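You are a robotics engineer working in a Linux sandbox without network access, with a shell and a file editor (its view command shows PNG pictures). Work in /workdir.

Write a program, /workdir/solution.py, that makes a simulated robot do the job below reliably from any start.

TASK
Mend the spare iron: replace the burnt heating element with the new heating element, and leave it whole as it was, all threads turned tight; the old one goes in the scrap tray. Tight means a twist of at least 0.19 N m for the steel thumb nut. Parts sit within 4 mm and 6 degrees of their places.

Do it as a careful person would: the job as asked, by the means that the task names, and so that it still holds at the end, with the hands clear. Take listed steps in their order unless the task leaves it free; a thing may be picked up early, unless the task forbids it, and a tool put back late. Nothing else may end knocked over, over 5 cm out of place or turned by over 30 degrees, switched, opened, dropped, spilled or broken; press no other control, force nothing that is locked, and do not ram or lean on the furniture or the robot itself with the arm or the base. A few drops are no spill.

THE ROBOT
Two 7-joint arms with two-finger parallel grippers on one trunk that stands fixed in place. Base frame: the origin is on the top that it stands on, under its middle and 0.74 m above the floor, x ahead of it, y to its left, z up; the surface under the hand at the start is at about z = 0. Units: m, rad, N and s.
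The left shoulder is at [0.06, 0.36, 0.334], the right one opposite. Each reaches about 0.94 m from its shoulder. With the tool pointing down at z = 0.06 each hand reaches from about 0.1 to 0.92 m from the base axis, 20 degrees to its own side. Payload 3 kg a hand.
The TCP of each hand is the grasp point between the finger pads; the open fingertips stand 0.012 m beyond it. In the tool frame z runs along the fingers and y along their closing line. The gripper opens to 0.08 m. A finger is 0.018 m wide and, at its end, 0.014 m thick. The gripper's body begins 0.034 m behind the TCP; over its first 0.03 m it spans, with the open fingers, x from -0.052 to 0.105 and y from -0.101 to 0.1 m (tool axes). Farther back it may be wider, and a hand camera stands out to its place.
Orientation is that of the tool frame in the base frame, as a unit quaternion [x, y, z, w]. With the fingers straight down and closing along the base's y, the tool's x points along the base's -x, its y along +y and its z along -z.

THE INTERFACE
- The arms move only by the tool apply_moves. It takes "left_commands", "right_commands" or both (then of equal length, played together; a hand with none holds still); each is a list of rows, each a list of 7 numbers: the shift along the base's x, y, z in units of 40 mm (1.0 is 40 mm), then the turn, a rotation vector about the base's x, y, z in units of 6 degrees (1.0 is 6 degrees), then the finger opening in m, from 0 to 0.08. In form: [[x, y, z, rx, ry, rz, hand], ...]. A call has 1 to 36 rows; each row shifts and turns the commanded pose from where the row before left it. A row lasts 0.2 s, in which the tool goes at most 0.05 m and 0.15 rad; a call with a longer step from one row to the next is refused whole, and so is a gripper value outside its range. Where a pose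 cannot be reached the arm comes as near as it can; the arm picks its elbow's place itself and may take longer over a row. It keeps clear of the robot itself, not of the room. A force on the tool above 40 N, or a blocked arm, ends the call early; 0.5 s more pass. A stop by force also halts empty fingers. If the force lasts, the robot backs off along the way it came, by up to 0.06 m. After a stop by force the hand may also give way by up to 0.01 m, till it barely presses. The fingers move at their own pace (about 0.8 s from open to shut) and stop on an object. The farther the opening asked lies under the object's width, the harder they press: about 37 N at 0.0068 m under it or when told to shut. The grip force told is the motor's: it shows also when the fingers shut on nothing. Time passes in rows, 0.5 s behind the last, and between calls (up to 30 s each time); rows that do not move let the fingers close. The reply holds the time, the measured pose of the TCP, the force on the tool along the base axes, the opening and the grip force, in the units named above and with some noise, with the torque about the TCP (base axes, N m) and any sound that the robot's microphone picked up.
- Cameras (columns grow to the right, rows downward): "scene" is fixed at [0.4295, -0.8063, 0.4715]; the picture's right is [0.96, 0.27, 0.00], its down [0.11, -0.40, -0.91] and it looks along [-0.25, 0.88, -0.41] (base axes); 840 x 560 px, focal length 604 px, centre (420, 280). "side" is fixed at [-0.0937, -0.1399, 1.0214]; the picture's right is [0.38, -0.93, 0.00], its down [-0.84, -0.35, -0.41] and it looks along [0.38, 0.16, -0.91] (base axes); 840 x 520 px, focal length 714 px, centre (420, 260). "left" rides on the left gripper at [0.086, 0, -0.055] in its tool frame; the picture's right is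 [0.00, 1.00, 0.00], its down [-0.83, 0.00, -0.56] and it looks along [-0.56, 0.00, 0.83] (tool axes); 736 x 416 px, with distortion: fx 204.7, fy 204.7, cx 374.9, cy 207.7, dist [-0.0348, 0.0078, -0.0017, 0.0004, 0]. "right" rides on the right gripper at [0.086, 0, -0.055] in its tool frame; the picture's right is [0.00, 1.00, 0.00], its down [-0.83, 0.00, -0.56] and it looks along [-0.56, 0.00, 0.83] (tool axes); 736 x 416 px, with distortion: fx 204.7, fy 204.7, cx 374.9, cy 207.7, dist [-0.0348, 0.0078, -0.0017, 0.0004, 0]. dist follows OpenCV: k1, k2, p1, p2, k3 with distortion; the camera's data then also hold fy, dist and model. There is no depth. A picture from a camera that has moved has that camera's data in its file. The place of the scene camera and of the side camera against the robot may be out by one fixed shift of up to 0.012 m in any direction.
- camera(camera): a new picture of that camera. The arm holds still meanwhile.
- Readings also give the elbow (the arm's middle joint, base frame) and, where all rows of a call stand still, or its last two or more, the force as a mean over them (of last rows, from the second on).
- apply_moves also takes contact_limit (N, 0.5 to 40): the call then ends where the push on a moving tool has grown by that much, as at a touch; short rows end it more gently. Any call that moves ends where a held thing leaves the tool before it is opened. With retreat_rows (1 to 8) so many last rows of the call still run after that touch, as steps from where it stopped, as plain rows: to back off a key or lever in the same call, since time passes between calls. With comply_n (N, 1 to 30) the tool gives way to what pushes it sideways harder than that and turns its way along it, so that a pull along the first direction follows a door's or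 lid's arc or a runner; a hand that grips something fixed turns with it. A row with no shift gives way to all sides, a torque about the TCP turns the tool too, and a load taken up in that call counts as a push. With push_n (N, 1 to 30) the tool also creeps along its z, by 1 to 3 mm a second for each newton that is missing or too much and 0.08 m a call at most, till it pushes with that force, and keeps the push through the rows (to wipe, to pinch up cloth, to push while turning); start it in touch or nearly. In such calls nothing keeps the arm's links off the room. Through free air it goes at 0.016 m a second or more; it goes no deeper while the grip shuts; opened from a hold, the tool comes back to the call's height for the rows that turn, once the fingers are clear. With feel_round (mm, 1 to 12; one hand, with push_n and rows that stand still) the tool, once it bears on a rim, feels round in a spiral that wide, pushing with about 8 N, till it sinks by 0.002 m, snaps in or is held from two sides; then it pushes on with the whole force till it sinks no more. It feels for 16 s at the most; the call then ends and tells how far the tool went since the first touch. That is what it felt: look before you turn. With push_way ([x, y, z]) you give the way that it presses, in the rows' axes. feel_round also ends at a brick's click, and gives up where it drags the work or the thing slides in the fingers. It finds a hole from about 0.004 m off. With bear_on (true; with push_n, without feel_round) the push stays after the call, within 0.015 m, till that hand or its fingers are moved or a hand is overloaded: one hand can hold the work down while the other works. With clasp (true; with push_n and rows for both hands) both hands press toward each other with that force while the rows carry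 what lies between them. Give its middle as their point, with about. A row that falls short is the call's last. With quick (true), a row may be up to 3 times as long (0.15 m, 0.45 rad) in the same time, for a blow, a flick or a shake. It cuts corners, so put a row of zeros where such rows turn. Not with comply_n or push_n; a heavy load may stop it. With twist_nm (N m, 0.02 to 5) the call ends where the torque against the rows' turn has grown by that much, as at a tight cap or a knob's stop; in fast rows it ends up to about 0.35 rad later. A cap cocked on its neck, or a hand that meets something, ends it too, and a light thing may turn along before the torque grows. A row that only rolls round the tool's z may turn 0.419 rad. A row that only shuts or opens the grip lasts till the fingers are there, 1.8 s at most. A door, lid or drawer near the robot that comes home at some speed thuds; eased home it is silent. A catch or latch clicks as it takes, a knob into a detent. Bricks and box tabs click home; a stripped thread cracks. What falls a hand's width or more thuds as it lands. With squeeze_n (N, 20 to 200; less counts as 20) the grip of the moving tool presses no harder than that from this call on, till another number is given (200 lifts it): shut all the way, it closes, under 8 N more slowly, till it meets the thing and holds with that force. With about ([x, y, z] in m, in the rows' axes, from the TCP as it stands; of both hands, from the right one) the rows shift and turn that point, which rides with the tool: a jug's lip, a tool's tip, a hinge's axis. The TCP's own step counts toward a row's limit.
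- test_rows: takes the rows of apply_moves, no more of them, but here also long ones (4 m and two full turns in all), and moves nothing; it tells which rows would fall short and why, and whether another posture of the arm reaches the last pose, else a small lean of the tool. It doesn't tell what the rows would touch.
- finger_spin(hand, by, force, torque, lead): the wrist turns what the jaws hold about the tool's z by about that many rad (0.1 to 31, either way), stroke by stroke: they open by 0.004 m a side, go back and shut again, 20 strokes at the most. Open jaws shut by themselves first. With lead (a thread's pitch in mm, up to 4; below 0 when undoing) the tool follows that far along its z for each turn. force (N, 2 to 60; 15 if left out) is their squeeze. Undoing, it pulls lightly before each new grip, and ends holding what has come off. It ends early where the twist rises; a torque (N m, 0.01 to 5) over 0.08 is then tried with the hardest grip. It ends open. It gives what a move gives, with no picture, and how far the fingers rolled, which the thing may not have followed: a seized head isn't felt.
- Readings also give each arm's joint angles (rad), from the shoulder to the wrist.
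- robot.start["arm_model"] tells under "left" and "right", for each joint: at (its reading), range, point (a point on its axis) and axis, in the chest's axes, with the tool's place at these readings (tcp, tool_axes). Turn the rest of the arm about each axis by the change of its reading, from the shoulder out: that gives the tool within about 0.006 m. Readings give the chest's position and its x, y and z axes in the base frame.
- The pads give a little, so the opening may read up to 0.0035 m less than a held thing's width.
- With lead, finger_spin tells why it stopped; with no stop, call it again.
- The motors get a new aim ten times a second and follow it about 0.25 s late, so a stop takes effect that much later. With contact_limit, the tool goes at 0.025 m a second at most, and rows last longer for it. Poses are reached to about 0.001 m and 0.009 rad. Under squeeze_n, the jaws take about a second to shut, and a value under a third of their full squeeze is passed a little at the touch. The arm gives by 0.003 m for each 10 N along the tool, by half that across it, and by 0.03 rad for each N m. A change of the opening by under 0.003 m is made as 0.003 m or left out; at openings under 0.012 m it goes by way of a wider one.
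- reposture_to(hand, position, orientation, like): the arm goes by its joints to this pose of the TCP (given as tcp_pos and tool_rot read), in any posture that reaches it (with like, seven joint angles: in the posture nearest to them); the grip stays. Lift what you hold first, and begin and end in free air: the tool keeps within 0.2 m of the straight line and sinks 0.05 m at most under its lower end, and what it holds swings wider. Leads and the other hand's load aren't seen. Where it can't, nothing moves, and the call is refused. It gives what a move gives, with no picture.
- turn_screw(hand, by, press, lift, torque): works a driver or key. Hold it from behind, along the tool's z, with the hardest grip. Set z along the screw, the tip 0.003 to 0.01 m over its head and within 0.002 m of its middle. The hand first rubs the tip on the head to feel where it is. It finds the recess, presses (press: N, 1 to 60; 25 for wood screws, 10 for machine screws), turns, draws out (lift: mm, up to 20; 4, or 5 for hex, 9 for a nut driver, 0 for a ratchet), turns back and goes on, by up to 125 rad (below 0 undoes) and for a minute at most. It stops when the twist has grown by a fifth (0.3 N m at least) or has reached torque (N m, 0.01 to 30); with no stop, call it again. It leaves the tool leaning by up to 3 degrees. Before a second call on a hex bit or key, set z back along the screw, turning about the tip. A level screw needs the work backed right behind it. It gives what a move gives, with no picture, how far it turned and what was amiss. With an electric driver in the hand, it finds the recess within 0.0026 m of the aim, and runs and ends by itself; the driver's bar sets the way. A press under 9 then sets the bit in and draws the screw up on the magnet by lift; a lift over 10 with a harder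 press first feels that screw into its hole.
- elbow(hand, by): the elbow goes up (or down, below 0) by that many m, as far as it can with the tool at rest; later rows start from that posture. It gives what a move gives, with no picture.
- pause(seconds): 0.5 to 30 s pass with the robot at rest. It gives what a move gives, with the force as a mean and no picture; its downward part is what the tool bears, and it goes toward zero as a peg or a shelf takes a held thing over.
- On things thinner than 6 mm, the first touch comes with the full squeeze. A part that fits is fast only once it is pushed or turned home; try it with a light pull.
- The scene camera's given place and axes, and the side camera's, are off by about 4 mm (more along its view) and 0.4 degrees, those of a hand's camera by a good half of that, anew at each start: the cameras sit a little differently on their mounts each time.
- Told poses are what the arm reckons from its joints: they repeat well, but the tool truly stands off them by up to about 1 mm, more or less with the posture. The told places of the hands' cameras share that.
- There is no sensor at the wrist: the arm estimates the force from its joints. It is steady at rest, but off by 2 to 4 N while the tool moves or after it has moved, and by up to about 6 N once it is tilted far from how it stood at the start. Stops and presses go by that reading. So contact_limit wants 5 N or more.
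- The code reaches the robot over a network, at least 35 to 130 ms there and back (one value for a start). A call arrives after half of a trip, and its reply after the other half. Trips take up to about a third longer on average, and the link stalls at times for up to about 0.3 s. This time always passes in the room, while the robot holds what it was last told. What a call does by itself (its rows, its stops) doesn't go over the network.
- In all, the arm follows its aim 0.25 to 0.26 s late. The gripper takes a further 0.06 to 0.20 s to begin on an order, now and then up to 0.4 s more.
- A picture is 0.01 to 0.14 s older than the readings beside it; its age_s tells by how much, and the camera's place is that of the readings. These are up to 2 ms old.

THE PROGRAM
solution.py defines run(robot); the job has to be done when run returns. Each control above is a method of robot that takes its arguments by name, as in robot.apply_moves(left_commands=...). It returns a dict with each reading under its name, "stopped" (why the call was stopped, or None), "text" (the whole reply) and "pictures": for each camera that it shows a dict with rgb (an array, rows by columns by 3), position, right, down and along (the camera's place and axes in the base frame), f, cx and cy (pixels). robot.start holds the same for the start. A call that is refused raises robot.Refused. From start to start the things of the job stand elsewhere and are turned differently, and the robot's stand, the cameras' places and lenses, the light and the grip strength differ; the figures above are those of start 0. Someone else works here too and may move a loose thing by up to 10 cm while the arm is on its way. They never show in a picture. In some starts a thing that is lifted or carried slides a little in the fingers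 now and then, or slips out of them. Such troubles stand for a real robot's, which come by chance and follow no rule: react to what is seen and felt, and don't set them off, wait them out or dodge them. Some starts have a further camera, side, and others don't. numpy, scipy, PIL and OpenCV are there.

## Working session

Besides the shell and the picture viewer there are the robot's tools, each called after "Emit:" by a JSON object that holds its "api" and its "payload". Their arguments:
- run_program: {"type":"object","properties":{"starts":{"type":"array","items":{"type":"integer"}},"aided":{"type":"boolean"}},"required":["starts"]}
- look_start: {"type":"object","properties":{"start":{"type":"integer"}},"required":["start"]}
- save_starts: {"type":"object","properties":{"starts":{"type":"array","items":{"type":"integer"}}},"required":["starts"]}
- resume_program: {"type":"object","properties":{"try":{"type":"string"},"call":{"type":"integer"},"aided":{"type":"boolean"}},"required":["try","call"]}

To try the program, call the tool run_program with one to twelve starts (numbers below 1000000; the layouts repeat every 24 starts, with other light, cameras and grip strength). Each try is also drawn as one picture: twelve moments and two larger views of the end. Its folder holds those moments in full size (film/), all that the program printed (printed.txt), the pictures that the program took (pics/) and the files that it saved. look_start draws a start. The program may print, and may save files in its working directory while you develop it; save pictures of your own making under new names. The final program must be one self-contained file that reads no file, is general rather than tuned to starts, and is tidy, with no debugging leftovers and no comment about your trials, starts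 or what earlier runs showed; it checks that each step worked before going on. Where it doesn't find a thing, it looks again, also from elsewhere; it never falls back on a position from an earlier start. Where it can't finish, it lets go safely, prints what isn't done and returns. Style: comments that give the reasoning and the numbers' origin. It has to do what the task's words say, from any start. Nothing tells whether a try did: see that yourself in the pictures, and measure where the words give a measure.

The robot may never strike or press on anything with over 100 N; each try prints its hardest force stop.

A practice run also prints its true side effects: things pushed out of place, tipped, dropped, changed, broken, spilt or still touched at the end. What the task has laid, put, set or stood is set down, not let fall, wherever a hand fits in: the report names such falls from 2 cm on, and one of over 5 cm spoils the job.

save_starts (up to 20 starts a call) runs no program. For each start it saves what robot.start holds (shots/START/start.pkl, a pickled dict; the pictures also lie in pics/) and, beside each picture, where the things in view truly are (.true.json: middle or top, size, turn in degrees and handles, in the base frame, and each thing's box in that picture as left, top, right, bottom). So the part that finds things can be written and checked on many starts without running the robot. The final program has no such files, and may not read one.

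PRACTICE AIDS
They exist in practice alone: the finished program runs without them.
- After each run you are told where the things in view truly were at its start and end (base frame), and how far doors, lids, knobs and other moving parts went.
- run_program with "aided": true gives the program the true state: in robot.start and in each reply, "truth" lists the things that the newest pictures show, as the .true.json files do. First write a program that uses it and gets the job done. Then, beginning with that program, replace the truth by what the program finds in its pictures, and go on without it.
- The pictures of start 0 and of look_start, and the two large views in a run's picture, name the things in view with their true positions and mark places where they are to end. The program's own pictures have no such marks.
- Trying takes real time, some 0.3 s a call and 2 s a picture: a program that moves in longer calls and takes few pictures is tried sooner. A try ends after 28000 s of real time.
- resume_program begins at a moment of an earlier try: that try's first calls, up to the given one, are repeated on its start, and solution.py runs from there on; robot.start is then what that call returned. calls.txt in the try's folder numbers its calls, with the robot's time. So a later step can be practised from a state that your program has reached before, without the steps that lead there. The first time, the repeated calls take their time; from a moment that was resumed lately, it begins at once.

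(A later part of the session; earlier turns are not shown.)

```bash
cd /workdir; ls dev dev/src runs | head -120; wc -l dev/src/*
```

```text
dev:
P.json
P2.json
a.jpg
a.png
b.jpg
build.sh
bundle.py
c.jpg
d.jpg
d1.txt
d2.txt
data
dry.py
dry2.py
e1.py
e10.py
e11.py
e12.py
e13.py
e2.py
e3.py
e4.py
e5.py
e6.py
e7.py
e8.py
e9.py
geo.py
kin.py
lib.py
m0.npy
m1.npy
m_scene0.jpg
m_scene1.jpg
m_side0.jpg
m_side1.jpg
map.py
mk.sh
mont.py
ortho.py
rep.py
res.py
s.sh
shelf.py
src_025
sum.py
swv.py
t1.py
t10.py
t11.py
t12.py
t13.py
t14.py
t15.py
t16.py
t17.py
t18.py
t19.py
t2.py
t20.py
t21.py
t22.py
t23.py
t24.py
t25.py
t26.py
t27.py
t3.py
t4.py
t5.py
t6.py
t7.py
t8.py
t9.py
v.py
why.py
wrap.py
x1.py
x2.py
xlib.py

runs:
003_start0
004_start0
005_start0
006_start0
007_start0
008_start0
009_start0
010_start0
011_start0
012_start0
013_start0
014_start0
015_start0
016_start0
017_start0
018_start0
019_start0
020_start0
020_start11
020_start12
020_start5
021_start0
021_start11
021_start18
021_start5
021_start6
021_start7
022_start11
023_start0
023_start1
023_start10
023_start14
023_start18
023_start2
023_start20
023_start22
023_start5ls: cannot access 'dev/src': No such file or directory
wc: 'dev/src/*': No such file or directory
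```

```bash
cd /workdir; ls src; wc -l src/*; cat src/a_base.py src/b_shape.py src/c_parts.py
```

```text
a_base.py
b_shape.py
c_parts.py
d_see.py
e_arm.py
f_bench.py
g_job.py
   79 src/a_base.py
  110 src/b_shape.py
   99 src/c_parts.py
  216 src/d_see.py
  277 src/e_arm.py
  163 src/f_bench.py
  535 src/g_job.py
 1479 total
import contextlib
import copy
import functools
import itertools

import cv2
import numpy as np
from scipy.spatial import ConvexHull
from scipy.spatial.transform import Rotation

UP = np.array([0.0, 0.0, 1.0])


class Trouble(Exception):
    """A step did not work; the text says what was seen or felt."""


# ---------------------------------------------------------------------------
# Poses are 4 x 4 matrices. Lengths are in metres; angles that are written
# out are in degrees.
# ---------------------------------------------------------------------------

def pose_of(place=(0, 0, 0), rotvec=(0, 0, 0)):
    pose = np.eye(4)
    pose[:3, :3] = cv2.Rodrigues(np.asarray(rotvec, float))[0]
    pose[:3, 3] = place
    return pose


def shift(x=0.0, y=0.0, z=0.0):
    return pose_of((x, y, z))


def turn(x=0.0, y=0.0, z=0.0):
    return pose_of(rotvec=np.radians([x, y, z]))


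def inverse(pose):
    return np.linalg.inv(pose)


def carry(pose, points):
    return np.asarray(points, float) @ pose[:3, :3].T + pose[:3, 3]


def rotvec_of(matrix):
    return Rotation.from_matrix(matrix[:3, :3]).as_rotvec()


def yaw_of(pose):
    return np.degrees(np.arctan2(pose[1, 0], pose[0, 0]))


def tilt_of(pose):
    return np.degrees(np.arccos(np.clip(pose[2, 2], -1, 1)))


def nudged(pose, step, about):
    """The pose shifted by step[:3] and turned by step[3:] about a point."""
    return pose_of(about + step[:3], step[3:]) @ pose_of(-about) @ pose


def pose_gap(start, end):
    """The shift and the turn, in the base's axes, from one pose to another."""
    return np.r_[end[:3, 3] - start[:3, 3], rotvec_of(end[:3, :3] @ start[:3, :3].T)]


def at_height(pose, z):
    return shift(z=z - pose[2, 3]) @ pose


def unit(vectors):
    return vectors / np.maximum(np.linalg.norm(vectors, axis=-1, keepdims=True), 1e-12)


def dot(a, b):
    return np.sum(a * b, axis=-1)


# ---------------------------------------------------------------------------
# Shapes. A thing is a few convex lumps and flat marks. The same lumps give
# the edges to look for, tell what hides what, and keep the hand clear.
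# ---------------------------------------------------------------------------

# What an edge looks like when it is crossed from the inside out.
ANY, DARK, BRIGHT, RED, BRASS, UNSEEN = range(6)


def box(xs, ys, zs):
    return np.array([(x, y, z) for x in xs for y in ys for z in zs], float)


def ring(x, y, z, rx, ry=None, power=2.0, count=24):
    """A level circle or ellipse; a power over 2 makes it squarer."""
    angle = np.arange(count) * 2 * np.pi / count
    c, s = (np.sign(v) * np.abs(v) ** (2 / power) for v in (np.cos(angle), np.sin(angle)))
    return np.column_stack([x + rx * c, y + (ry or rx) * s, np.full(count, z)])


def drum(x, y, zs, radius):
    return np.vstack([ring(x, y, z, radius) for z in zs])


def rod(start, end, radius):
    """A round bar between two points of the same height."""
    side = np.cross(UP, unit(np.subtract(end, start)))
    angle = np.arange(12)[:, None] * np.pi / 6
    section = radius * (np.cos(angle) * side + np.sin(angle) * UP)
    return np.vstack([section + start, section + end])


class Shape:
    """lumps: (points, look of the outline, look of the sharp edges).
    marks: (closed curve, the way its face points, look)."""

    def __init__(self, lumps, marks=(), spacing=0.003):
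        self.planes, self.corners, edges = [], [], []
        for points, outline, crease in lumps:
            hull = ConvexHull(points)
            self.planes.append(np.unique(hull.equations.round(7), axis=0))
            self.corners.append(points[hull.vertices])
            for face, others in enumerate(hull.neighbors):
                for k, other in enumerate(others):
                    n1, n2 = hull.equations[[face, other], :3]
                    if face < other and n1 @ n2 < 0.99999:
                        a, b = points[np.delete(hull.simplices[face], k)]
                        edges.append((a, b, n1, n2, n1 + n2, outline,
                                      crease if n1 @ n2 < 0.6 else UNSEEN))
        for curve, face, look in marks:
            for a, b in zip(curve, np.roll(curve, -1, axis=0)):
                edges.append((a, b, face, face, (a + b) / 2 - curve.mean(axis=0), look, look))
        a, b, n1, n2, out, outline, crease = map(np.array, zip(*edges))
        length = np.linalg.norm(b - a, axis=1)
        count = np.ceil(length / spacing).astype(int)
        edge = np.repeat(np.arange(len(a)), count)
        share = np.concatenate([(np.arange(n) + 0.5) / n for n in count])
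        self.points = a[edge] + share[:, None] * (b - a)[edge]
        self.along, self.length = unit(b - a)[edge], (length / count)[edge]
        self.n1, self.n2, self.out = n1[edge], n2[edge], out[edge]
        # Where two lumps join there is no edge to see.
        inward = 0.0005 * (self.n1 - self.n2)
        joint = np.minimum(self.distance(self.points + inward), self.distance(self.points - inward)) < -1e-5
        self.outline, self.crease = (np.where(joint, UNSEEN, look[edge]) for look in (outline, crease))
        self.vertices = np.vstack(self.corners)
        self.middle = (self.vertices.min(axis=0) + self.vertices.max(axis=0)) / 2
        self.radius = np.linalg.norm(self.vertices - self.middle, axis=1).max()
        # For clearance: the corners and edges, thinned to a point a centimetre.
        probes = np.vstack([self.vertices, self.points])
        self.probes = probes[np.unique(np.round(probes / 0.01), axis=0, return_index=True)[1]]

    def distance(self, points):
        """A lower bound of each point's distance from the shape."""
        return np.min([(points @ p[:, :3].T + p[:, 3]).max(axis=-1) for p in self.planes], axis=0)

    def hides(self, eye, points):
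        """Whether the line of sight to each point runs through a lump."""
        hidden = np.zeros(len(points), bool)
        for p in self.planes:
            # Lumps are shrunk by 0.3 mm, so that none hides its own edges.
            gap = p[:, :3] @ eye + p[:, 3] + 0.0003
            rate = (points - eye) @ p[:, :3].T + 1e-12
            cross = -gap / rate
            enter = np.where(rate < 0, cross, 0).max(axis=1).clip(0)
            leave = np.where(rate > 0, cross, 1).min(axis=1).clip(None, 1)
            hidden |= enter < leave
        return hidden


class Thing:
    """A shape at a pose. slack: how far the pose may be off along and about
    x, y and z. After a fit, seen is the length in pixels of its edges that
    were in view, and match the share of them that the pictures bear out."""

    def __init__(self, shape, pose, slack=None, pivot=None):
        self.shape, self.pose, self.slack, self.pivot = shape, pose, slack, pivot
        self.seen = self.match = 0.0

    @property
    def middle(self):
        return carry(self.pose, self.shape.middle)

    def distance(self, points):
        return self.shape.distance(carry(inverse(self.pose), points))

    def hides(self, eye, points):
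        back = inverse(self.pose)
        return self.shape.hides(carry(back, eye), carry(back, points))


# ---------------------------------------------------------------------------
# The things of the job, with their measured sizes. The iron's parts are drawn
# where they sit in the whole iron: the origin is on the bench under the
# middle of its mat, and the nose points along -y.
# ---------------------------------------------------------------------------

STUDS = (0.058, -0.0396)     # y of the rear and of the front stud
STUD_TOP = 0.141


def outline(ys, halves, z):
    """The iron's plan at height z, from half widths along y, given in mm."""
    return np.array([(side * half, y, z) for y, half in zip(ys, halves) for side in (-1, 1)]) / 1000


def sole_shape():
    plate = ((-111, -100, -80, -60, -40, -20, 0, 25, 50, 80, 110.6),
             (0.5, 12.3, 28.8, 41, 49.5, 55.4, 58.8, 59.7, 59.4, 55.1, 47.1))
    rib = ((-58, -38, 0, 77), (3, 17, 25, 25))
    lumps = [(np.vstack([outline(*plate, 16.5), outline(*plate, 17.8)]), BRIGHT, UNSEEN),
             (np.vstack([outline(*rib, 18), outline(*rib, 27)]), UNSEEN, UNSEEN)]
    return Shape(lumps + [(drum(0, y, (0.027, STUD_TOP), 0.0029), ANY, UNSEEN) for y in STUDS])


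def element_shape():
    """A tube bent round the sole's rib, with a terminal block across its ends."""
    bends = [(0.032, 0.082), (0.032, 0.0), (0.0234, -0.04), (0.008, -0.064)]
    bends += [(-x, y) for x, y in bends[::-1]]
    tube = [rod((*a, 0.0228), (*b, 0.0228), 0.0045) for a, b in zip(bends, bends[1:])]
    block = box((-0.0342, 0.0342), (0.0803, 0.0948), (0.018, 0.042))
    terminals = [(ring(x, 0.0876, 0.042, 0.003, count=12), UP, ANY) for x in (-0.022, 0.022)]
    return Shape([(block, ANY, ANY)] + [(piece, ANY, UNSEEN) for piece in tube], terminals)


def cover_shape():
    """A shell with a bevelled top, two holes and a black knob with a white ring."""
    ys = np.array([-102, -85, -60, -40, -20, 0, 25, 50, 80, 110.4])
    halves = np.array([0.5, 17.3, 34.3, 43.5, 49.9, 54.2, 55.8, 55.3, 50.8, 43.3])
    shell = np.vstack([outline(ys, halves, 18), outline(0.975 * ys - 0.6, 0.978 * halves, 49.6),
                       outline(0.947 * ys + 1.4, 0.929 * halves, 52)])
    foot = ring(0, 0.009, 0.0521, 0.016)
    knob = np.vstack([foot, ring(0, 0.009, 0.0706, 0.0147)])
    marks = [(ring(0, y, 0.052, 0.004, count=12), UP, ANY) for y in STUDS]
    marks += [(foot, UP, DARK), (ring(0, 0.009, 0.0706, 0.0104), UP, BRIGHT),
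              (ring(0, 0.009, 0.0706, 0.0091), UP, DARK)]
    return Shape([(shell, ANY, UNSEEN), (knob, DARK, UNSEEN)], marks)


def handle_shape():
    """Two bored posts with flared feet, an oval bar between them, a red lamp."""
    lumps = []
    for y, foot in zip(STUDS, (0.0289, 0.0189)):
        sections = [ring(0, y, *size, power=3.2) for size in (
            (0.052, foot, 0.0186), (0.085, 0.0157, 0.0147), (0.112, 0.0161, 0.0159), (0.126, 0.0146, 0.0146))]
        lumps += [np.vstack(sections[:2]), np.vstack(sections[1:])]
    bar = [ring(0, 0.1104, y, 0.0157 * k, 0.0114 * k, power=2.4)[:, [0, 2, 1]]
           for y, k in ((-0.032, 0.87), (-0.01, 0.97), (0.009, 1), (0.028, 0.97), (0.05, 0.87))]
    lamp = box((-0.0192, -0.014), (-0.047, -0.0307), (0.1045, 0.1176))
    bores = [(ring(0, y, 0.126, 0.0042, count=12), UP, DARK) for y in STUDS]
    return Shape([(lump, DARK, UNSEEN) for lump in lumps + [np.vstack(bar)]] + [(lamp, RED, UNSEEN)], bores)


def nut_shape():
    """A fluted head on a collar, drawn about its own axis at the height of its seat."""
    head = np.vstack([ring(0, 0, 0.1318, 0.0128), ring(0, 0, 0.143, 0.0118)])
    bore = [(ring(0, 0, z, 0.0032, count=12), face, DARK) for z, face in ((0.143, UP), (0.126, -UP))]
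    return Shape([(head, ANY, ANY), (drum(0, 0, (0.126, 0.133), 0.0092), ANY, ANY)], bore, spacing=0.0015)


SOLE, ELEMENT, COVER, HANDLE, NUT = sole_shape(), element_shape(), cover_shape(), handle_shape(), nut_shape()
# The mat's edges are rounded, so it looks a little less than 155 x 260 x 8 mm.
MAT = Shape([(box((-0.0771, 0.0771), (-0.1294, 0.1294), (0.0017, 0.0068)), DARK, UNSEEN)])
TRAY = Shape([(np.vstack([box((-0.063, 0.063), (-0.107, 0.107), (0.0,)),
                          box((-0.065, 0.065), (-0.11, 0.11), (0.029,))]), RED, UNSEEN)], spacing=0.006)
# An A3 sheet that leans back at 59 degrees, and the prop behind it.
LEAFLET = Shape([(np.array([(x, y, z) for y in (-0.21, 0.21) for x, z in corners]), look, UNSEEN)
                 for corners, look in ((((-0.0965, 0.005), (0.061, 0.262), (0.063, 0.261)), BRIGHT),
                                       (((-0.09, 0.0), (0.061, 0.25), (0.0965, 0.0)), UNSEEN))], spacing=0.008)


def gripper(opening):
    """The lumps of the hand in its tool frame; the last five show in its camera."""
    lumps = [box((-0.052, -0.026), (-0.018, 0.018), (-0.08, -0.044)),     # plug box
             box((0.026, 0.105), (-0.014, 0.014), (-0.09, -0.043)),       # camera
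             drum(0, 0, (-0.26, -0.105), 0.05),                           # wrist
             box((-0.026, 0.026), (-0.101, 0.101), (-0.105, -0.034))]     # body
    for side in (-1, 1):
        pad = opening / 2 + np.array([0.0, 0.004, 0.014, 0.016, 0.036])
        lumps.append(box((-0.009, 0.009), side * pad[[0, 2]], (-0.004, 0.014)))
        lumps.append(np.vstack([box((-0.009, 0.009), side * pad[[1, 3]], (-0.002,)),
                                box((-0.014, 0.014), side * pad[[2, 4]], (-0.034,))]))
    return lumps


def solid(*lumps):
    """A shape that is only kept clear of, not looked for."""
    return Shape([(lump, UNSEEN, UNSEEN) for lump in lumps], spacing=0.01)
```

```bash
cd /workdir; cat src/d_see.py
```

```text
# ---------------------------------------------------------------------------
# Seeing. A thing is found by laying its edges over the pictures: a coarse
# search over place and yaw, then a least-squares fit to the nearest edges.
# ---------------------------------------------------------------------------

# Slack of a thing that lies flat on something of known height.
FLAT = np.r_[0.05, 0.05, 0.0002, np.radians([0.1, 0.1, 20])]
# The stated error of a hand camera on its mount, with some room to spare.
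MOUNT = np.r_[0.003, 0.003, 0.004, np.radians([0.5, 0.5, 0.5])]
# The colour whose fall marks each look, as weights of red, green, blue.
HUES = np.array([[0, 0, 0], [-1, -1, -1], [1, 1, 1], [3, -3, 0], [1.5, 1.5, -3]]) / 3
# Contrast is taken as a share of the brightness, so that it is the same in
# shade; BLACK is added to that, or the grain of dark things would count.
BLACK = 25
FAINT = 0.02      # contrast per pixel that just stands clear of the grain


class View:
    """A hand camera's picture. mount is that camera's error on its mount,
    shared by all its views; hand is the gripper, which hides part of it."""

    def __init__(self, picture, mount, hand):
        self.told = np.eye(4)
        self.told[:3] = np.column_stack([picture[k] for k in ("right", "down", "along", "position")])
        self.mount, self.hand = mount, hand
        self.focal = np.array([picture["f"], picture.get("fy", picture["f"])])
        self.centre = np.array([picture["cx"], picture["cy"]])
        self.lens = picture.get("dist", np.zeros(5))
        self.colour = cv2.GaussianBlur(picture["rgb"].astype(np.float32), (0, 0), 0.6)
        self.size = np.array(self.colour.shape[1::-1])
        self.fields = {}

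    @property
    def pose(self):
        return self.told @ pose_of(self.mount[:3], self.mount[3:])

    def from_tool(self):
        """The same view in the tool frame, for what the hand holds."""
        view = copy.copy(self)
        view.told, view.hand = inverse(self.hand.pose) @ self.told, Thing(self.hand.shape, np.eye(4))
        return view

    def project(self, points):
        """Pixels of points; what is out of view comes out negative."""
        x, y, z = np.moveaxis(carry(inverse(self.pose), points), -1, 0)
        x, y = x / np.maximum(z, 0.005), y / np.maximum(z, 0.005)
        k1, k2, p1, p2, k3 = self.lens
        r2 = x * x + y * y
        grow = 1 + r2 * (k1 + r2 * (k2 + r2 * k3))
        bent = np.stack([x * grow + 2 * p1 * x * y + p2 * (r2 + 2 * x * x),
                         y * grow + 2 * p2 * x * y + p1 * (r2 + 2 * y * y)], axis=-1)
        pixels = bent * self.focal + self.centre
        inside = (z > 0.005) & (r2 < 6) & np.all((pixels > 3) & (pixels < self.size - 4), axis=-1)
        return np.where(inside[..., None], pixels, -1e3)

    def looks(self, thing):
        """What each point of a thing's edges looks like from here."""
        shape = thing.shape
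        sight = carry(inverse(thing.pose), self.pose[:3, 3]) - shape.points
        front1, front2 = dot(sight, shape.n1) > 0, dot(sight, shape.n2) > 0
        return np.where(front1 != front2, shape.outline, np.where(front1, shape.crease, UNSEEN))

    def edges(self, thing, others=()):
        """The points of a thing's edges that can be seen: place, pixel,
        outward way in the picture, look, and length in pixels."""
        shape, eye, look = thing.shape, self.pose[:3, 3], self.looks(thing)
        pick = np.flatnonzero(look != UNSEEN)
        pick = pick[self.project(carry(thing.pose, shape.points[pick]))[:, 0] > 0]
        for cover in (self.hand, thing, *others):
            pick = pick[~cover.hides(eye, carry(thing.pose, shape.points[pick]))]
        points = carry(thing.pose, shape.points[pick])
        pixels = self.project(points)
        along, out = (self.project(points + 1e-5 * way[pick] @ thing.pose[:3, :3].T) - pixels
                      for way in (shape.along, unit(shape.out)))
        normal = unit(along[:, ::-1] * [1, -1])
        normal *= np.where(dot(normal, out) < 0, -1, 1)[:, None]
        length = np.linalg.norm(along, axis=1) * 1e5 * shape.length[pick]
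        return points, pixels, normal, look[pick], np.minimum(length, 4)

    def nearest_edges(self, pixels, normal, look, reach):
        """How far out the best edge within reach lies, and its strength."""
        steps = np.arange(-2 * reach - 2, 2 * reach + 3) / 2
        profile = 0
        for aside in (-1, 0, 1):
            grid = (pixels + aside * normal[:, ::-1] * [1, -1])[:, None] + steps[:, None] * normal[:, None]
            profile += cv2.remap(self.colour, grid.astype(np.float32), None, cv2.INTER_CUBIC,
                                 borderMode=cv2.BORDER_REPLICATE) / 3
        fall = profile[:, :-2] - profile[:, 2:]
        strength = np.where((look == ANY)[:, None], np.sqrt(np.mean(fall ** 2, axis=2)),
                            dot(fall, HUES[look][:, None]))
        before, here, after = strength[:, :-2], strength[:, 1:-1], strength[:, 2:]
        peak = np.where((here >= before) & (here > after), here, 0).clip(0)
        peak /= profile[:, 2:-2].mean(axis=2) + BLACK
        # Of two edges, the nearer wins unless it is much the weaker.
        best = np.argmax(np.sqrt(peak) * np.exp(-0.7 * (steps[2:-2] / reach) ** 2), axis=1)
        a, b, c, peak = (v[np.arange(len(best)), best] for v in (before, here, after, peak))
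        between = np.clip(0.5 * (a - c) / np.minimum(a - 2 * b + c, -1e-9), -0.5, 0.5)
        return steps[2:-2][best] + between / 2, peak

    def field(self, blur):
        """Edge directions at twice their angle, so that light-to-dark and
        dark-to-light agree and clutter cancels; blurred for a coarse search."""
        if blur not in self.fields:
            level = np.log(self.colour + BLACK)
            gx, gy = (cv2.Sobel(level, cv2.CV_32F, *d, scale=1 / 8) for d in ((1, 0), (0, 1)))
            field = np.dstack([np.mean(gx * gx - gy * gy, axis=2), np.mean(2 * gx * gy, axis=2)])
            field /= np.mean(gx * gx + gy * gy, axis=2, keepdims=True) + FAINT ** 2
            self.fields[blur] = cv2.GaussianBlur(field, (0, 0), blur)
        return self.fields[blur]

    def agreement(self, thing, offsets, blur):
        """How well a thing's edges lie along those of the picture, for each
        of many shifts. Seventy points tell enough, and keep it quick."""
        shape = thing.shape
        pick = np.flatnonzero(self.looks(thing) != UNSEEN)
        pick = pick[~thing.hides(self.pose[:3, 3], carry(thing.pose, shape.points[pick]))]
        if not len(pick):
            return np.zeros(len(offsets))
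        run = np.cumsum(shape.length[pick])
        pick = pick[np.searchsorted(run, (np.arange(70) + 0.5) / 70 * run[-1])]
        points = carry(thing.pose, shape.points[pick]) + offsets[:, None]
        pixels = self.project(points)
        x, y = np.moveaxis(self.project(points + 1e-4 * shape.along[pick] @ thing.pose[:3, :3].T) - pixels, -1, 0)
        field = cv2.remap(self.field(blur), pixels.astype(np.float32), None, cv2.INTER_NEAREST)
        return np.mean((field[..., 0] * (y * y - x * x) - field[..., 1] * 2 * x * y) / (x * x + y * y + 1e-12), axis=1)


def fit(views, things, others=(), reaches=(6, 4, 3, 2, 2), mount=False):
    """Moves things, within their slack, onto the edges in the views, and
    sets their match. With mount, the camera's error is found as well."""
    slack = np.concatenate([t.slack for t in things] + [MOUNT])
    pivots = [t.middle if t.pivot is None else t.pivot for t in things]
    moved = np.concatenate([np.zeros(6 * len(things)), views[0].mount])
    free = slice(None) if mount else slice(-6)
    for reach in reaches:
        rows, offsets, weights, owners, lengths = [], [], [], [], []
        for view in views:
            camera = view.pose
            for k, thing in enumerate(things):
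                rest = [t for t in (*things, *others) if t is not thing]
                points, pixels, normal, look, length = view.edges(thing, rest)
                if not len(points):
                    continue
                offset, strength = view.nearest_edges(pixels, normal, look, reach)
                # Pixels outward for each metre that a point moves.
                pull = np.column_stack([dot(view.project(points + 1e-5 * way) - pixels, normal)
                                        for way in np.eye(3)]) * 1e5
                pull[np.abs(pull).max(axis=1) > 1e5] = 0
                row = np.zeros((len(points), len(slack)))
                row[:, 6 * k:6 * k + 6] = np.hstack([pull, np.cross(points - pivots[k], pull)])
                row[:, -6:-3] = -pull @ camera[:3, :3]
                row[:, -3:] = -np.cross(points - camera[:3, 3], pull) @ camera[:3, :3]
                rows.append(row[:, free])
                offsets.append(offset)
                weights.append(strength ** 4 / (strength ** 4 + FAINT ** 4))
                lengths.append(length)
                owners.append(np.full(len(points), k))
        if not rows:
            for thing in things:
                thing.seen = thing.match = 0.0
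            return
        rows, offsets, weights, owners, lengths = map(
            np.concatenate, (rows, offsets, weights, owners, lengths))
        miss = offsets
        for scale in (1.0, 0.5, 0.3, 0.25):
            # Edges that disagree with the rest lose their say. Eight pixels
            # of edge count as one measure that is good to a pixel.
            say = weights * lengths / 8 / (1 + (miss / (scale * reach)) ** 2) ** 2
            step = np.linalg.solve((rows.T * say) @ rows + np.diag(slack[free] ** -2.0),
                                   rows.T @ (say * offsets) - (moved / slack ** 2)[free])
            miss = offsets - rows @ step
        moved[free] += step
        if mount:
            views[0].mount[:] = moved[-6:]
        for k, thing in enumerate(things):
            thing.pose = nudged(thing.pose, step[6 * k:6 * k + 6], pivots[k])
            own = lengths * (owners == k)
            thing.seen = own.sum()
            thing.match = np.sum(own * weights * np.exp(-(miss / 1.2) ** 2)) / (own.sum() + 10)


def spun(thing, most=180):
    """Copies of a thing turned about the upright, so finely that its ends
    move by 9 mm from one to the next; the thing as it is comes first."""
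    step = 0.009 / thing.shape.radius
    count = int(np.radians(most) / step)
    return [Thing(thing.shape, nudged(thing.pose, np.r_[0, 0, 0, k * step * UP], thing.middle), thing.slack)
            for k in sorted(range(-count, count + 1), key=abs)]


def search(views, guesses, span, others=(), plane=np.eye(3)[:2], tries=5):
    """The best fit among the guesses (things), each tried at all places
    within span in a plane. The first guess is also fitted as it stands."""
    first = guesses[0]
    step = np.clip(min(span / 8, first.shape.radius / 6), 0.001, 0.007)
    steps = np.arange(-int(span / step), int(span / step) + 1) * step
    grid = np.stack(np.meshgrid(steps, steps), axis=-1).reshape(-1, 2)
    offsets = grid[np.linalg.norm(grid, axis=1) <= span] @ plane
    scores = 0
    for view in views:
        blur = np.clip(0.6 * step * view.focal[0] / np.linalg.norm(first.middle - view.pose[:3, 3]), 1, 5)
        scores = scores + np.array([view.agreement(guess, offsets, round(2 * blur) / 2) for guess in guesses])
    best = np.unravel_index(np.argsort(-scores, axis=None)[:400], scores.shape)
    # Where a twin is known to lie, a fit would only find that.
    found, places = [], [carry(twin.pose, twin.shape.probes) for twin in others if twin.shape is first.shape]
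    for guess, offset in [(first, np.zeros(3))] + [(guesses[g], offsets[o]) for g, o in zip(*best)]:
        thing = Thing(guess.shape, pose_of(offset) @ guess.pose, guess.slack, guess.pivot)
        place = carry(thing.pose, thing.shape.probes)
        if all(np.linalg.norm(place - other, axis=1).max() > 0.12 * thing.shape.radius + 0.002 for other in places):
            fit(views, [thing], others)
            found.append(thing)
            places.append(place)
            if len(found) > tries:
                break
    # A fit that is half out of view matches more easily, so it counts for less.
    return max(found, key=lambda thing: thing.match * thing.seen ** 0.3)
```

```bash
cd /workdir; cat src/e_arm.py
```

```text
# ---------------------------------------------------------------------------
# The arms.
# ---------------------------------------------------------------------------

DOWN = turn(y=180)           # fingers down, closing along y, camera toward the robot
# A wall shelf overhangs the bench, out of all the hand cameras' sight. These
# are its two lower front corners (x, z) with the robot standing at its nearest.
SHELF = ((0.223, 0.714), (0.243, 0.694))
# Left to itself the elbow rides high, into that shelf. So it is kept swung
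# inward: most when the arm points ahead, less when it points across, where
# the camera mast is near. These are bearings of the wrist and their swings.
SWINGS = ((-65, -35, -10), (25, 33, 48))
HEADROOM = 0.085             # the forearm's radius of 0.06, and 0.025 to spare
WRIST_ROOM = 0.067           # the wrist's radius of 0.055, and 0.012 to spare
# The mast's foot and direction. Nearer than 0.08 m to it, the robot throws its
# elbow over to the other side, through the shelf; MAST_ROOM stays clear of that.
MAST, MAST_ROOM = (np.array([0, 0, 0.1]), unit(np.array([-0.1, 0, 0.45]))), 0.098
# The same holds nearer than this to the middle of the other arm's shoulder:
# for the forearm's axis, and for the hub that stands 0.08 m out from the wrist.
SHOULDER_ROOM = np.array([[0.252], [0.184]])
# Joint angles of either arm in such a posture, with the wrist straight ahead.
AHEAD = np.array([-1.5, -0.55, 1.5, 2.4, 0.75, 0.9, 0.0])


def roll_of(change):
    """The share of a change of pose that is a turn about z, in rad."""
    return np.arctan2(change[1, 0] - change[0, 1], change[0, 0] + change[1, 1])


def between(start, end, roll=0.0, stride=0.03):
    """Poses along a straight line, a row apart. Of the two ways round the
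    tool's z, it takes the one nearer to roll."""
    change = inverse(start) @ end
    roll += (roll_of(change) - roll + np.pi) % (2 * np.pi) - np.pi
    lean = rotvec_of(change @ pose_of(rotvec=-roll * UP))
    way = end[:3, 3] - start[:3, 3]
    count = int(max(np.linalg.norm(way) / stride, (abs(roll) + np.linalg.norm(lean)) / 0.14)) + 1
    return [pose_of(k * way) @ start @ pose_of(rotvec=k * lean) @ pose_of(rotvec=k * roll * UP)
            for k in np.arange(1, count + 1) / count]


class Chain:
    """An arm's joints, to foresee which poses it can take. tall: the things
    on the bench that stand high enough for the wrist to meet them."""

    def __init__(self, model, chest, tall):
        self.at, self.tall = np.array(model["at"]), tall
        self.low, self.high = np.array(model["range"]).T
        # A straighter shoulder, elbow or wrist leaves the arm's motion ill defined.
        self.high[1], self.low[[3, 5]] = -0.08, (0.5, 0.25)
        # The elbow can't be swung while one of these is within 0.2 rad of its end.
        self.low[[0, 2]] += 0.22
        self.high[[0, 2]] -= 0.22
        self.points, self.axes = np.array(model["point"]) + chest, unit(np.array(model["axis"]))
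        self.skew = np.cross(np.eye(3), self.axes[:, None])
        self.tool = pose_of(np.add(model["tcp"], chest), rotvec_of(np.array(model["tool_axes"]).T))
        self.side = np.sign(self.points[1, 1])

    def place(self, angles):
        """The tool's pose, and each joint's point and axis."""
        change = (angles - self.at)[:, None, None]
        turns = np.tile(np.eye(4), (7, 1, 1))
        turns[:, :3, :3] += np.sin(change) * self.skew + (1 - np.cos(change)) * self.skew @ self.skew
        turns[:, :3, 3] = self.points - dot(turns[:, :3, :3], self.points[:, None])
        for k in range(1, 7):
            turns[k] = turns[k - 1] @ turns[k]
        points = dot(turns[:, :3, :3], self.points[:, None]) + turns[:, :3, 3]
        return turns[6] @ self.tool, points, dot(turns[:, :3, :3], self.axes[:, None])

    def swing(self, points, extra=0.0):
        """How far the elbow is swung inward and how far it should be, in
        degrees, and the way in which it would have to go."""
        line, upper = unit(points[4] - points[1]), points[3] - points[1]
        inward = unit(np.array([line[1], -line[0], 0])) * self.side
        top = unit(UP - line[2] * line)
        wanted = np.interp(np.degrees(np.arctan2(line[1] * self.side, line[0])), *SWINGS) + extra
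        way = np.cos(np.radians(wanted)) * inward - np.sin(np.radians(wanted)) * top
        return np.degrees(np.arctan2(upper @ inward, upper @ top)), wanted, way

    def posture(self, pose, angles=None, swung=True, extra=0.0):
        """The joint angles for a pose, or None: with the elbow swung as it should
        be (or extra degrees more), or else as the robot finds them, by the least
        change. Given the angles of a pose nearby, the wrist rolls on from them."""
        fresh = angles is None
        if fresh:
            angles = AHEAD.copy()
            x, y = (pose[:3, 3] - self.points[1])[:2]
            angles[0] -= self.side * np.arctan2(y, x)
            angles[6] -= self.side * roll_of(inverse(self.place(angles)[0]) @ pose)
        for _ in range(25):
            tool, points, axes = self.place(angles)
            way = self.swing(points, extra)[2] * swung
            gap = np.append(pose_gap(tool, pose), way @ (points[1] - points[3]))
            if np.abs(gap).max() < 0.001:
                middle = (self.low[6] + self.high[6]) / 2
                return angles - np.eye(7)[6] * fresh * 2 * np.pi * round((angles[6] - middle) / (2 * np.pi))
            moves = np.cross(axes[:, None], [tool[:3, 3], points[3]] - points[:, None])
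            rates = np.column_stack([moves[:, 0], axes, moves[:, 1] @ way * (np.arange(7) < 3)])
            step = rates @ np.linalg.solve(rates.T @ rates + 1e-5 * np.eye(7), gap)
            angles = angles + step * min(1, 0.5 / np.abs(step).max())
        return None

    def room(self, angles):
        """How much room is left to each joint's limits, and to the shelf, the
        mast, the other shoulder and the tall things."""
        _, points, axes = self.place(angles)
        forearm = points[4] + np.linspace(0, 0.31, 8)[:, None] * axes[4] * self.side
        links = np.vstack([forearm, points[3] + np.linspace(-0.06, 0.06, 3)[:, None] * axes[3]])
        wrist = np.array([forearm[:2], points[4] + np.outer((-0.08, 0.08), axes[5])])
        shelf = min(np.hypot((x - links[:, 0]).clip(0), (z - links[:, 2]).clip(0)).min() for x, z in SHELF)
        mast = np.linalg.norm(np.cross(links - MAST[0], MAST[1]), axis=1).min()
        shoulder = np.linalg.norm(wrist - points[1] * [1, -1, 1], axis=2) - SHOULDER_ROOM
        tall = min([thing.distance(wrist).min() for thing in self.tall if thing.pose is not None], default=1)
        return np.r_[np.minimum(angles - self.low, self.high - angles),
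                     shelf - HEADROOM, mast - MAST_ROOM, shoulder.min(), tall - WRIST_ROOM]

    def can_follow(self, path, spare):
        """Whether each joint keeps spare rad from its limits along a path, and
        the arm has room. A tight start may be left, but not kept."""
        angles, least = None, None
        for pose in path:
            angles = self.posture(pose, angles)
            if angles is None:
                return False
            room = self.room(angles) - np.repeat([spare, 0.004], (7, 4))
            least = np.minimum(room - 0.01, 0) if least is None else least
            if np.any(room < least):
                return False
        return room.min() >= 0

    def leeway(self, angles):
        """The room, and how much farther the elbow may drift either way, in rad."""
        swing, wanted, _ = self.swing(self.place(angles)[1])
        return np.r_[self.room(angles), np.radians([swing - 10, wanted + 18 - swing])]

    def stretch(self, angles, path):
        """How many rows of a path pass before the leeway is used up."""
        least = np.minimum(self.leeway(angles) - 0.001, 0)
        for count, pose in enumerate(path):
            angles = self.posture(pose, angles, swung=False)
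            if angles is None or np.any(self.leeway(angles) < least):
                return count
        return len(path)


@functools.lru_cache(maxsize=None)
def hand_shape(millimetres, in_view=False):
    return solid(*gripper(millimetres / 1000)[3 if in_view else 0:])


class Astray(Trouble):
    """A thing is not where it was thought to be, and has to be looked for."""

    def __init__(self, thing, sign):
        super().__init__(f"the {thing.name} {sign}")
        self.thing = thing


class Arm:
    """One arm with its camera. readings are shared: each reply tells of both."""

    def __init__(self, robot, side, readings, tall):
        self.robot, self.side, self.readings = robot, side, readings
        self.chain = Chain(robot.start["arm_model"][side], np.array(robot.start["chest position"]), tall)
        self.mount, self.calibrated = np.zeros(6), False
        self.opening = 0.08
        # The part in the fingers, the same as a thing in the tool frame, and its grip.
        self.part = self.load = self.grip = None

    def read(self, name):
        return self.readings[f"{self.side}_{name}"]

    @property
    def pose(self):
        return pose_of(self.read("tcp_pos"), Rotation.from_quat(self.read("tool_rot")).as_rotvec())

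    @property
    def angles(self):
        return np.array(self.read("joint angles"))

    @property
    def flipped(self):
        """Whether the shoulder or the elbow has gone over to its other side."""
        return self.angles[1] > 0 or self.chain.swing(self.chain.place(self.angles)[1])[0] < 3

    def hand(self, pose, opening=None, in_view=False):
        opening = self.read("gripper_width") if opening is None else opening
        return Thing(hand_shape(round(1000 * opening), in_view), pose)

    def call(self, control, **arguments):
        """Gives a control to the robot; tells why it stopped, if it did."""
        try:
            reply = getattr(self.robot, control)(**arguments)
        except self.robot.Refused as refusal:
            raise Trouble(f"the {self.side} arm refused to move: {refusal}") from None
        self.readings.update(reply)
        if self.part:
            self.part.pose = self.pose @ self.load.pose
            # The pads give by up to 3.5 mm; any narrower, and they are empty.
            if self.read("gripper_width") < self.grip.width - 0.005:
                raise Astray(self.forget(), "is not in the fingers")
        return reply["stopped"] or ""

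    def view(self, picture=None):
        picture = picture or self.robot.camera(camera=self.side)["pictures"][self.side]
        return View(picture, self.mount, self.hand(self.pose, in_view=True))

    def forget(self):
        part, self.part, self.load, self.grip = self.part, None, None, None
        return part

    def play(self, path, rest=2, **options):
        """Runs through the poses and lets the arm settle; tells why it stopped."""
        units = np.repeat([0.04, np.radians(6)], 3)
        steps = [pose_gap(a, b) / units for a, b in zip([self.pose] + path, path)] + [np.zeros(6)] * rest
        rows = [step.tolist() + [self.opening] for step in steps]
        return self.call("apply_moves", **{f"{self.side}_commands": rows}, **options)

    def reposture(self, pose, angles):
        stopped = self.call("reposture_to", hand=self.side, position=pose[:3, 3].tolist(),
                            orientation=Rotation.from_matrix(pose[:3, :3]).as_quat().tolist(), like=angles.tolist())
        if stopped:
            raise Trouble(f"the {self.side} arm could not change its posture: {stopped}")

    def set_elbow(self, path=()):
        """Swings the elbow so that it stays in bounds for as much of a path as can be."""
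        pose, chain = self.pose, self.chain
        postures = (chain.posture(pose, self.angles, extra=extra) for extra in (0, -6, 6, -12, 12))
        angles = max((a for a in postures if a is not None), default=self.angles,
                     key=lambda a: (min(chain.room(a).min(), 0), chain.stretch(a, path)))
        now, then = chain.place(self.angles)[1], chain.place(angles)[1]
        # Lowering a flipped elbow would only swing it farther out.
        if abs(chain.swing(now)[0] - chain.swing(then)[0]) > 3 and not self.flipped:
            self.call("elbow", hand=self.side, by=then[3, 2] - now[3, 2])

    def prepare(self, goal):
        """Sets the elbow for a straight move beforehand. The tool's true place
        changes a little with the posture, so that comes before the last look."""
        path = between(self.pose, goal, stride=0.015)
        if self.chain.stretch(self.angles, path) < len(path):
            self.set_elbow(path)

    def follow(self, path, **touch):
        """Goes along a path, halting wherever the elbow has to be set. With a
        contact_limit it may end at a touch, and tells whether it did."""
        while path:
            count = self.chain.stretch(self.angles, path[:24])
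            if count < min(len(path), 5):
                self.set_elbow(path[:24])
                count = max(self.chain.stretch(self.angles, path[:24]), 2)
            piece, path = path[:count], path[count:]
            stopped = self.play(piece, rest=0 if path else 2, **touch)
            if stopped and touch:
                return True
            if stopped or np.abs(pose_gap(self.pose, piece[-1]) / np.repeat([0.008, 0.06], 3)).max() > 1:
                raise Trouble(f"the {self.side} hand did not get to {piece[-1][:3, 3].round(3)} {stopped}")
        return False

    def move(self, goal, stride=0.03):
        self.follow(between(self.pose, goal, stride=stride))

    def feel(self, goal, stride=0.005, limit=6):
        """A slow straight move that ends at a touch; tells whether it did.
        The force estimate is off by up to 4 N in motion, hence 6 N."""
        return self.follow(between(self.pose, goal, stride=stride), contact_limit=limit)

    def sweep(self, way):
        """How far the wrist can roll that way, in rad. It stays 0.2 short of what
        limits it, as the robot does. More than 2 would swing the elbow too far."""
        path = [self.pose @ pose_of(rotvec=0.1 * k * way * UP) for k in range(1, 23)]
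        return 0.1 * max(self.chain.stretch(self.angles, path) - 2, 0)

    def jaws(self, opening):
        self.opening = opening
        self.play([], rest=4, squeeze_n=200)
```

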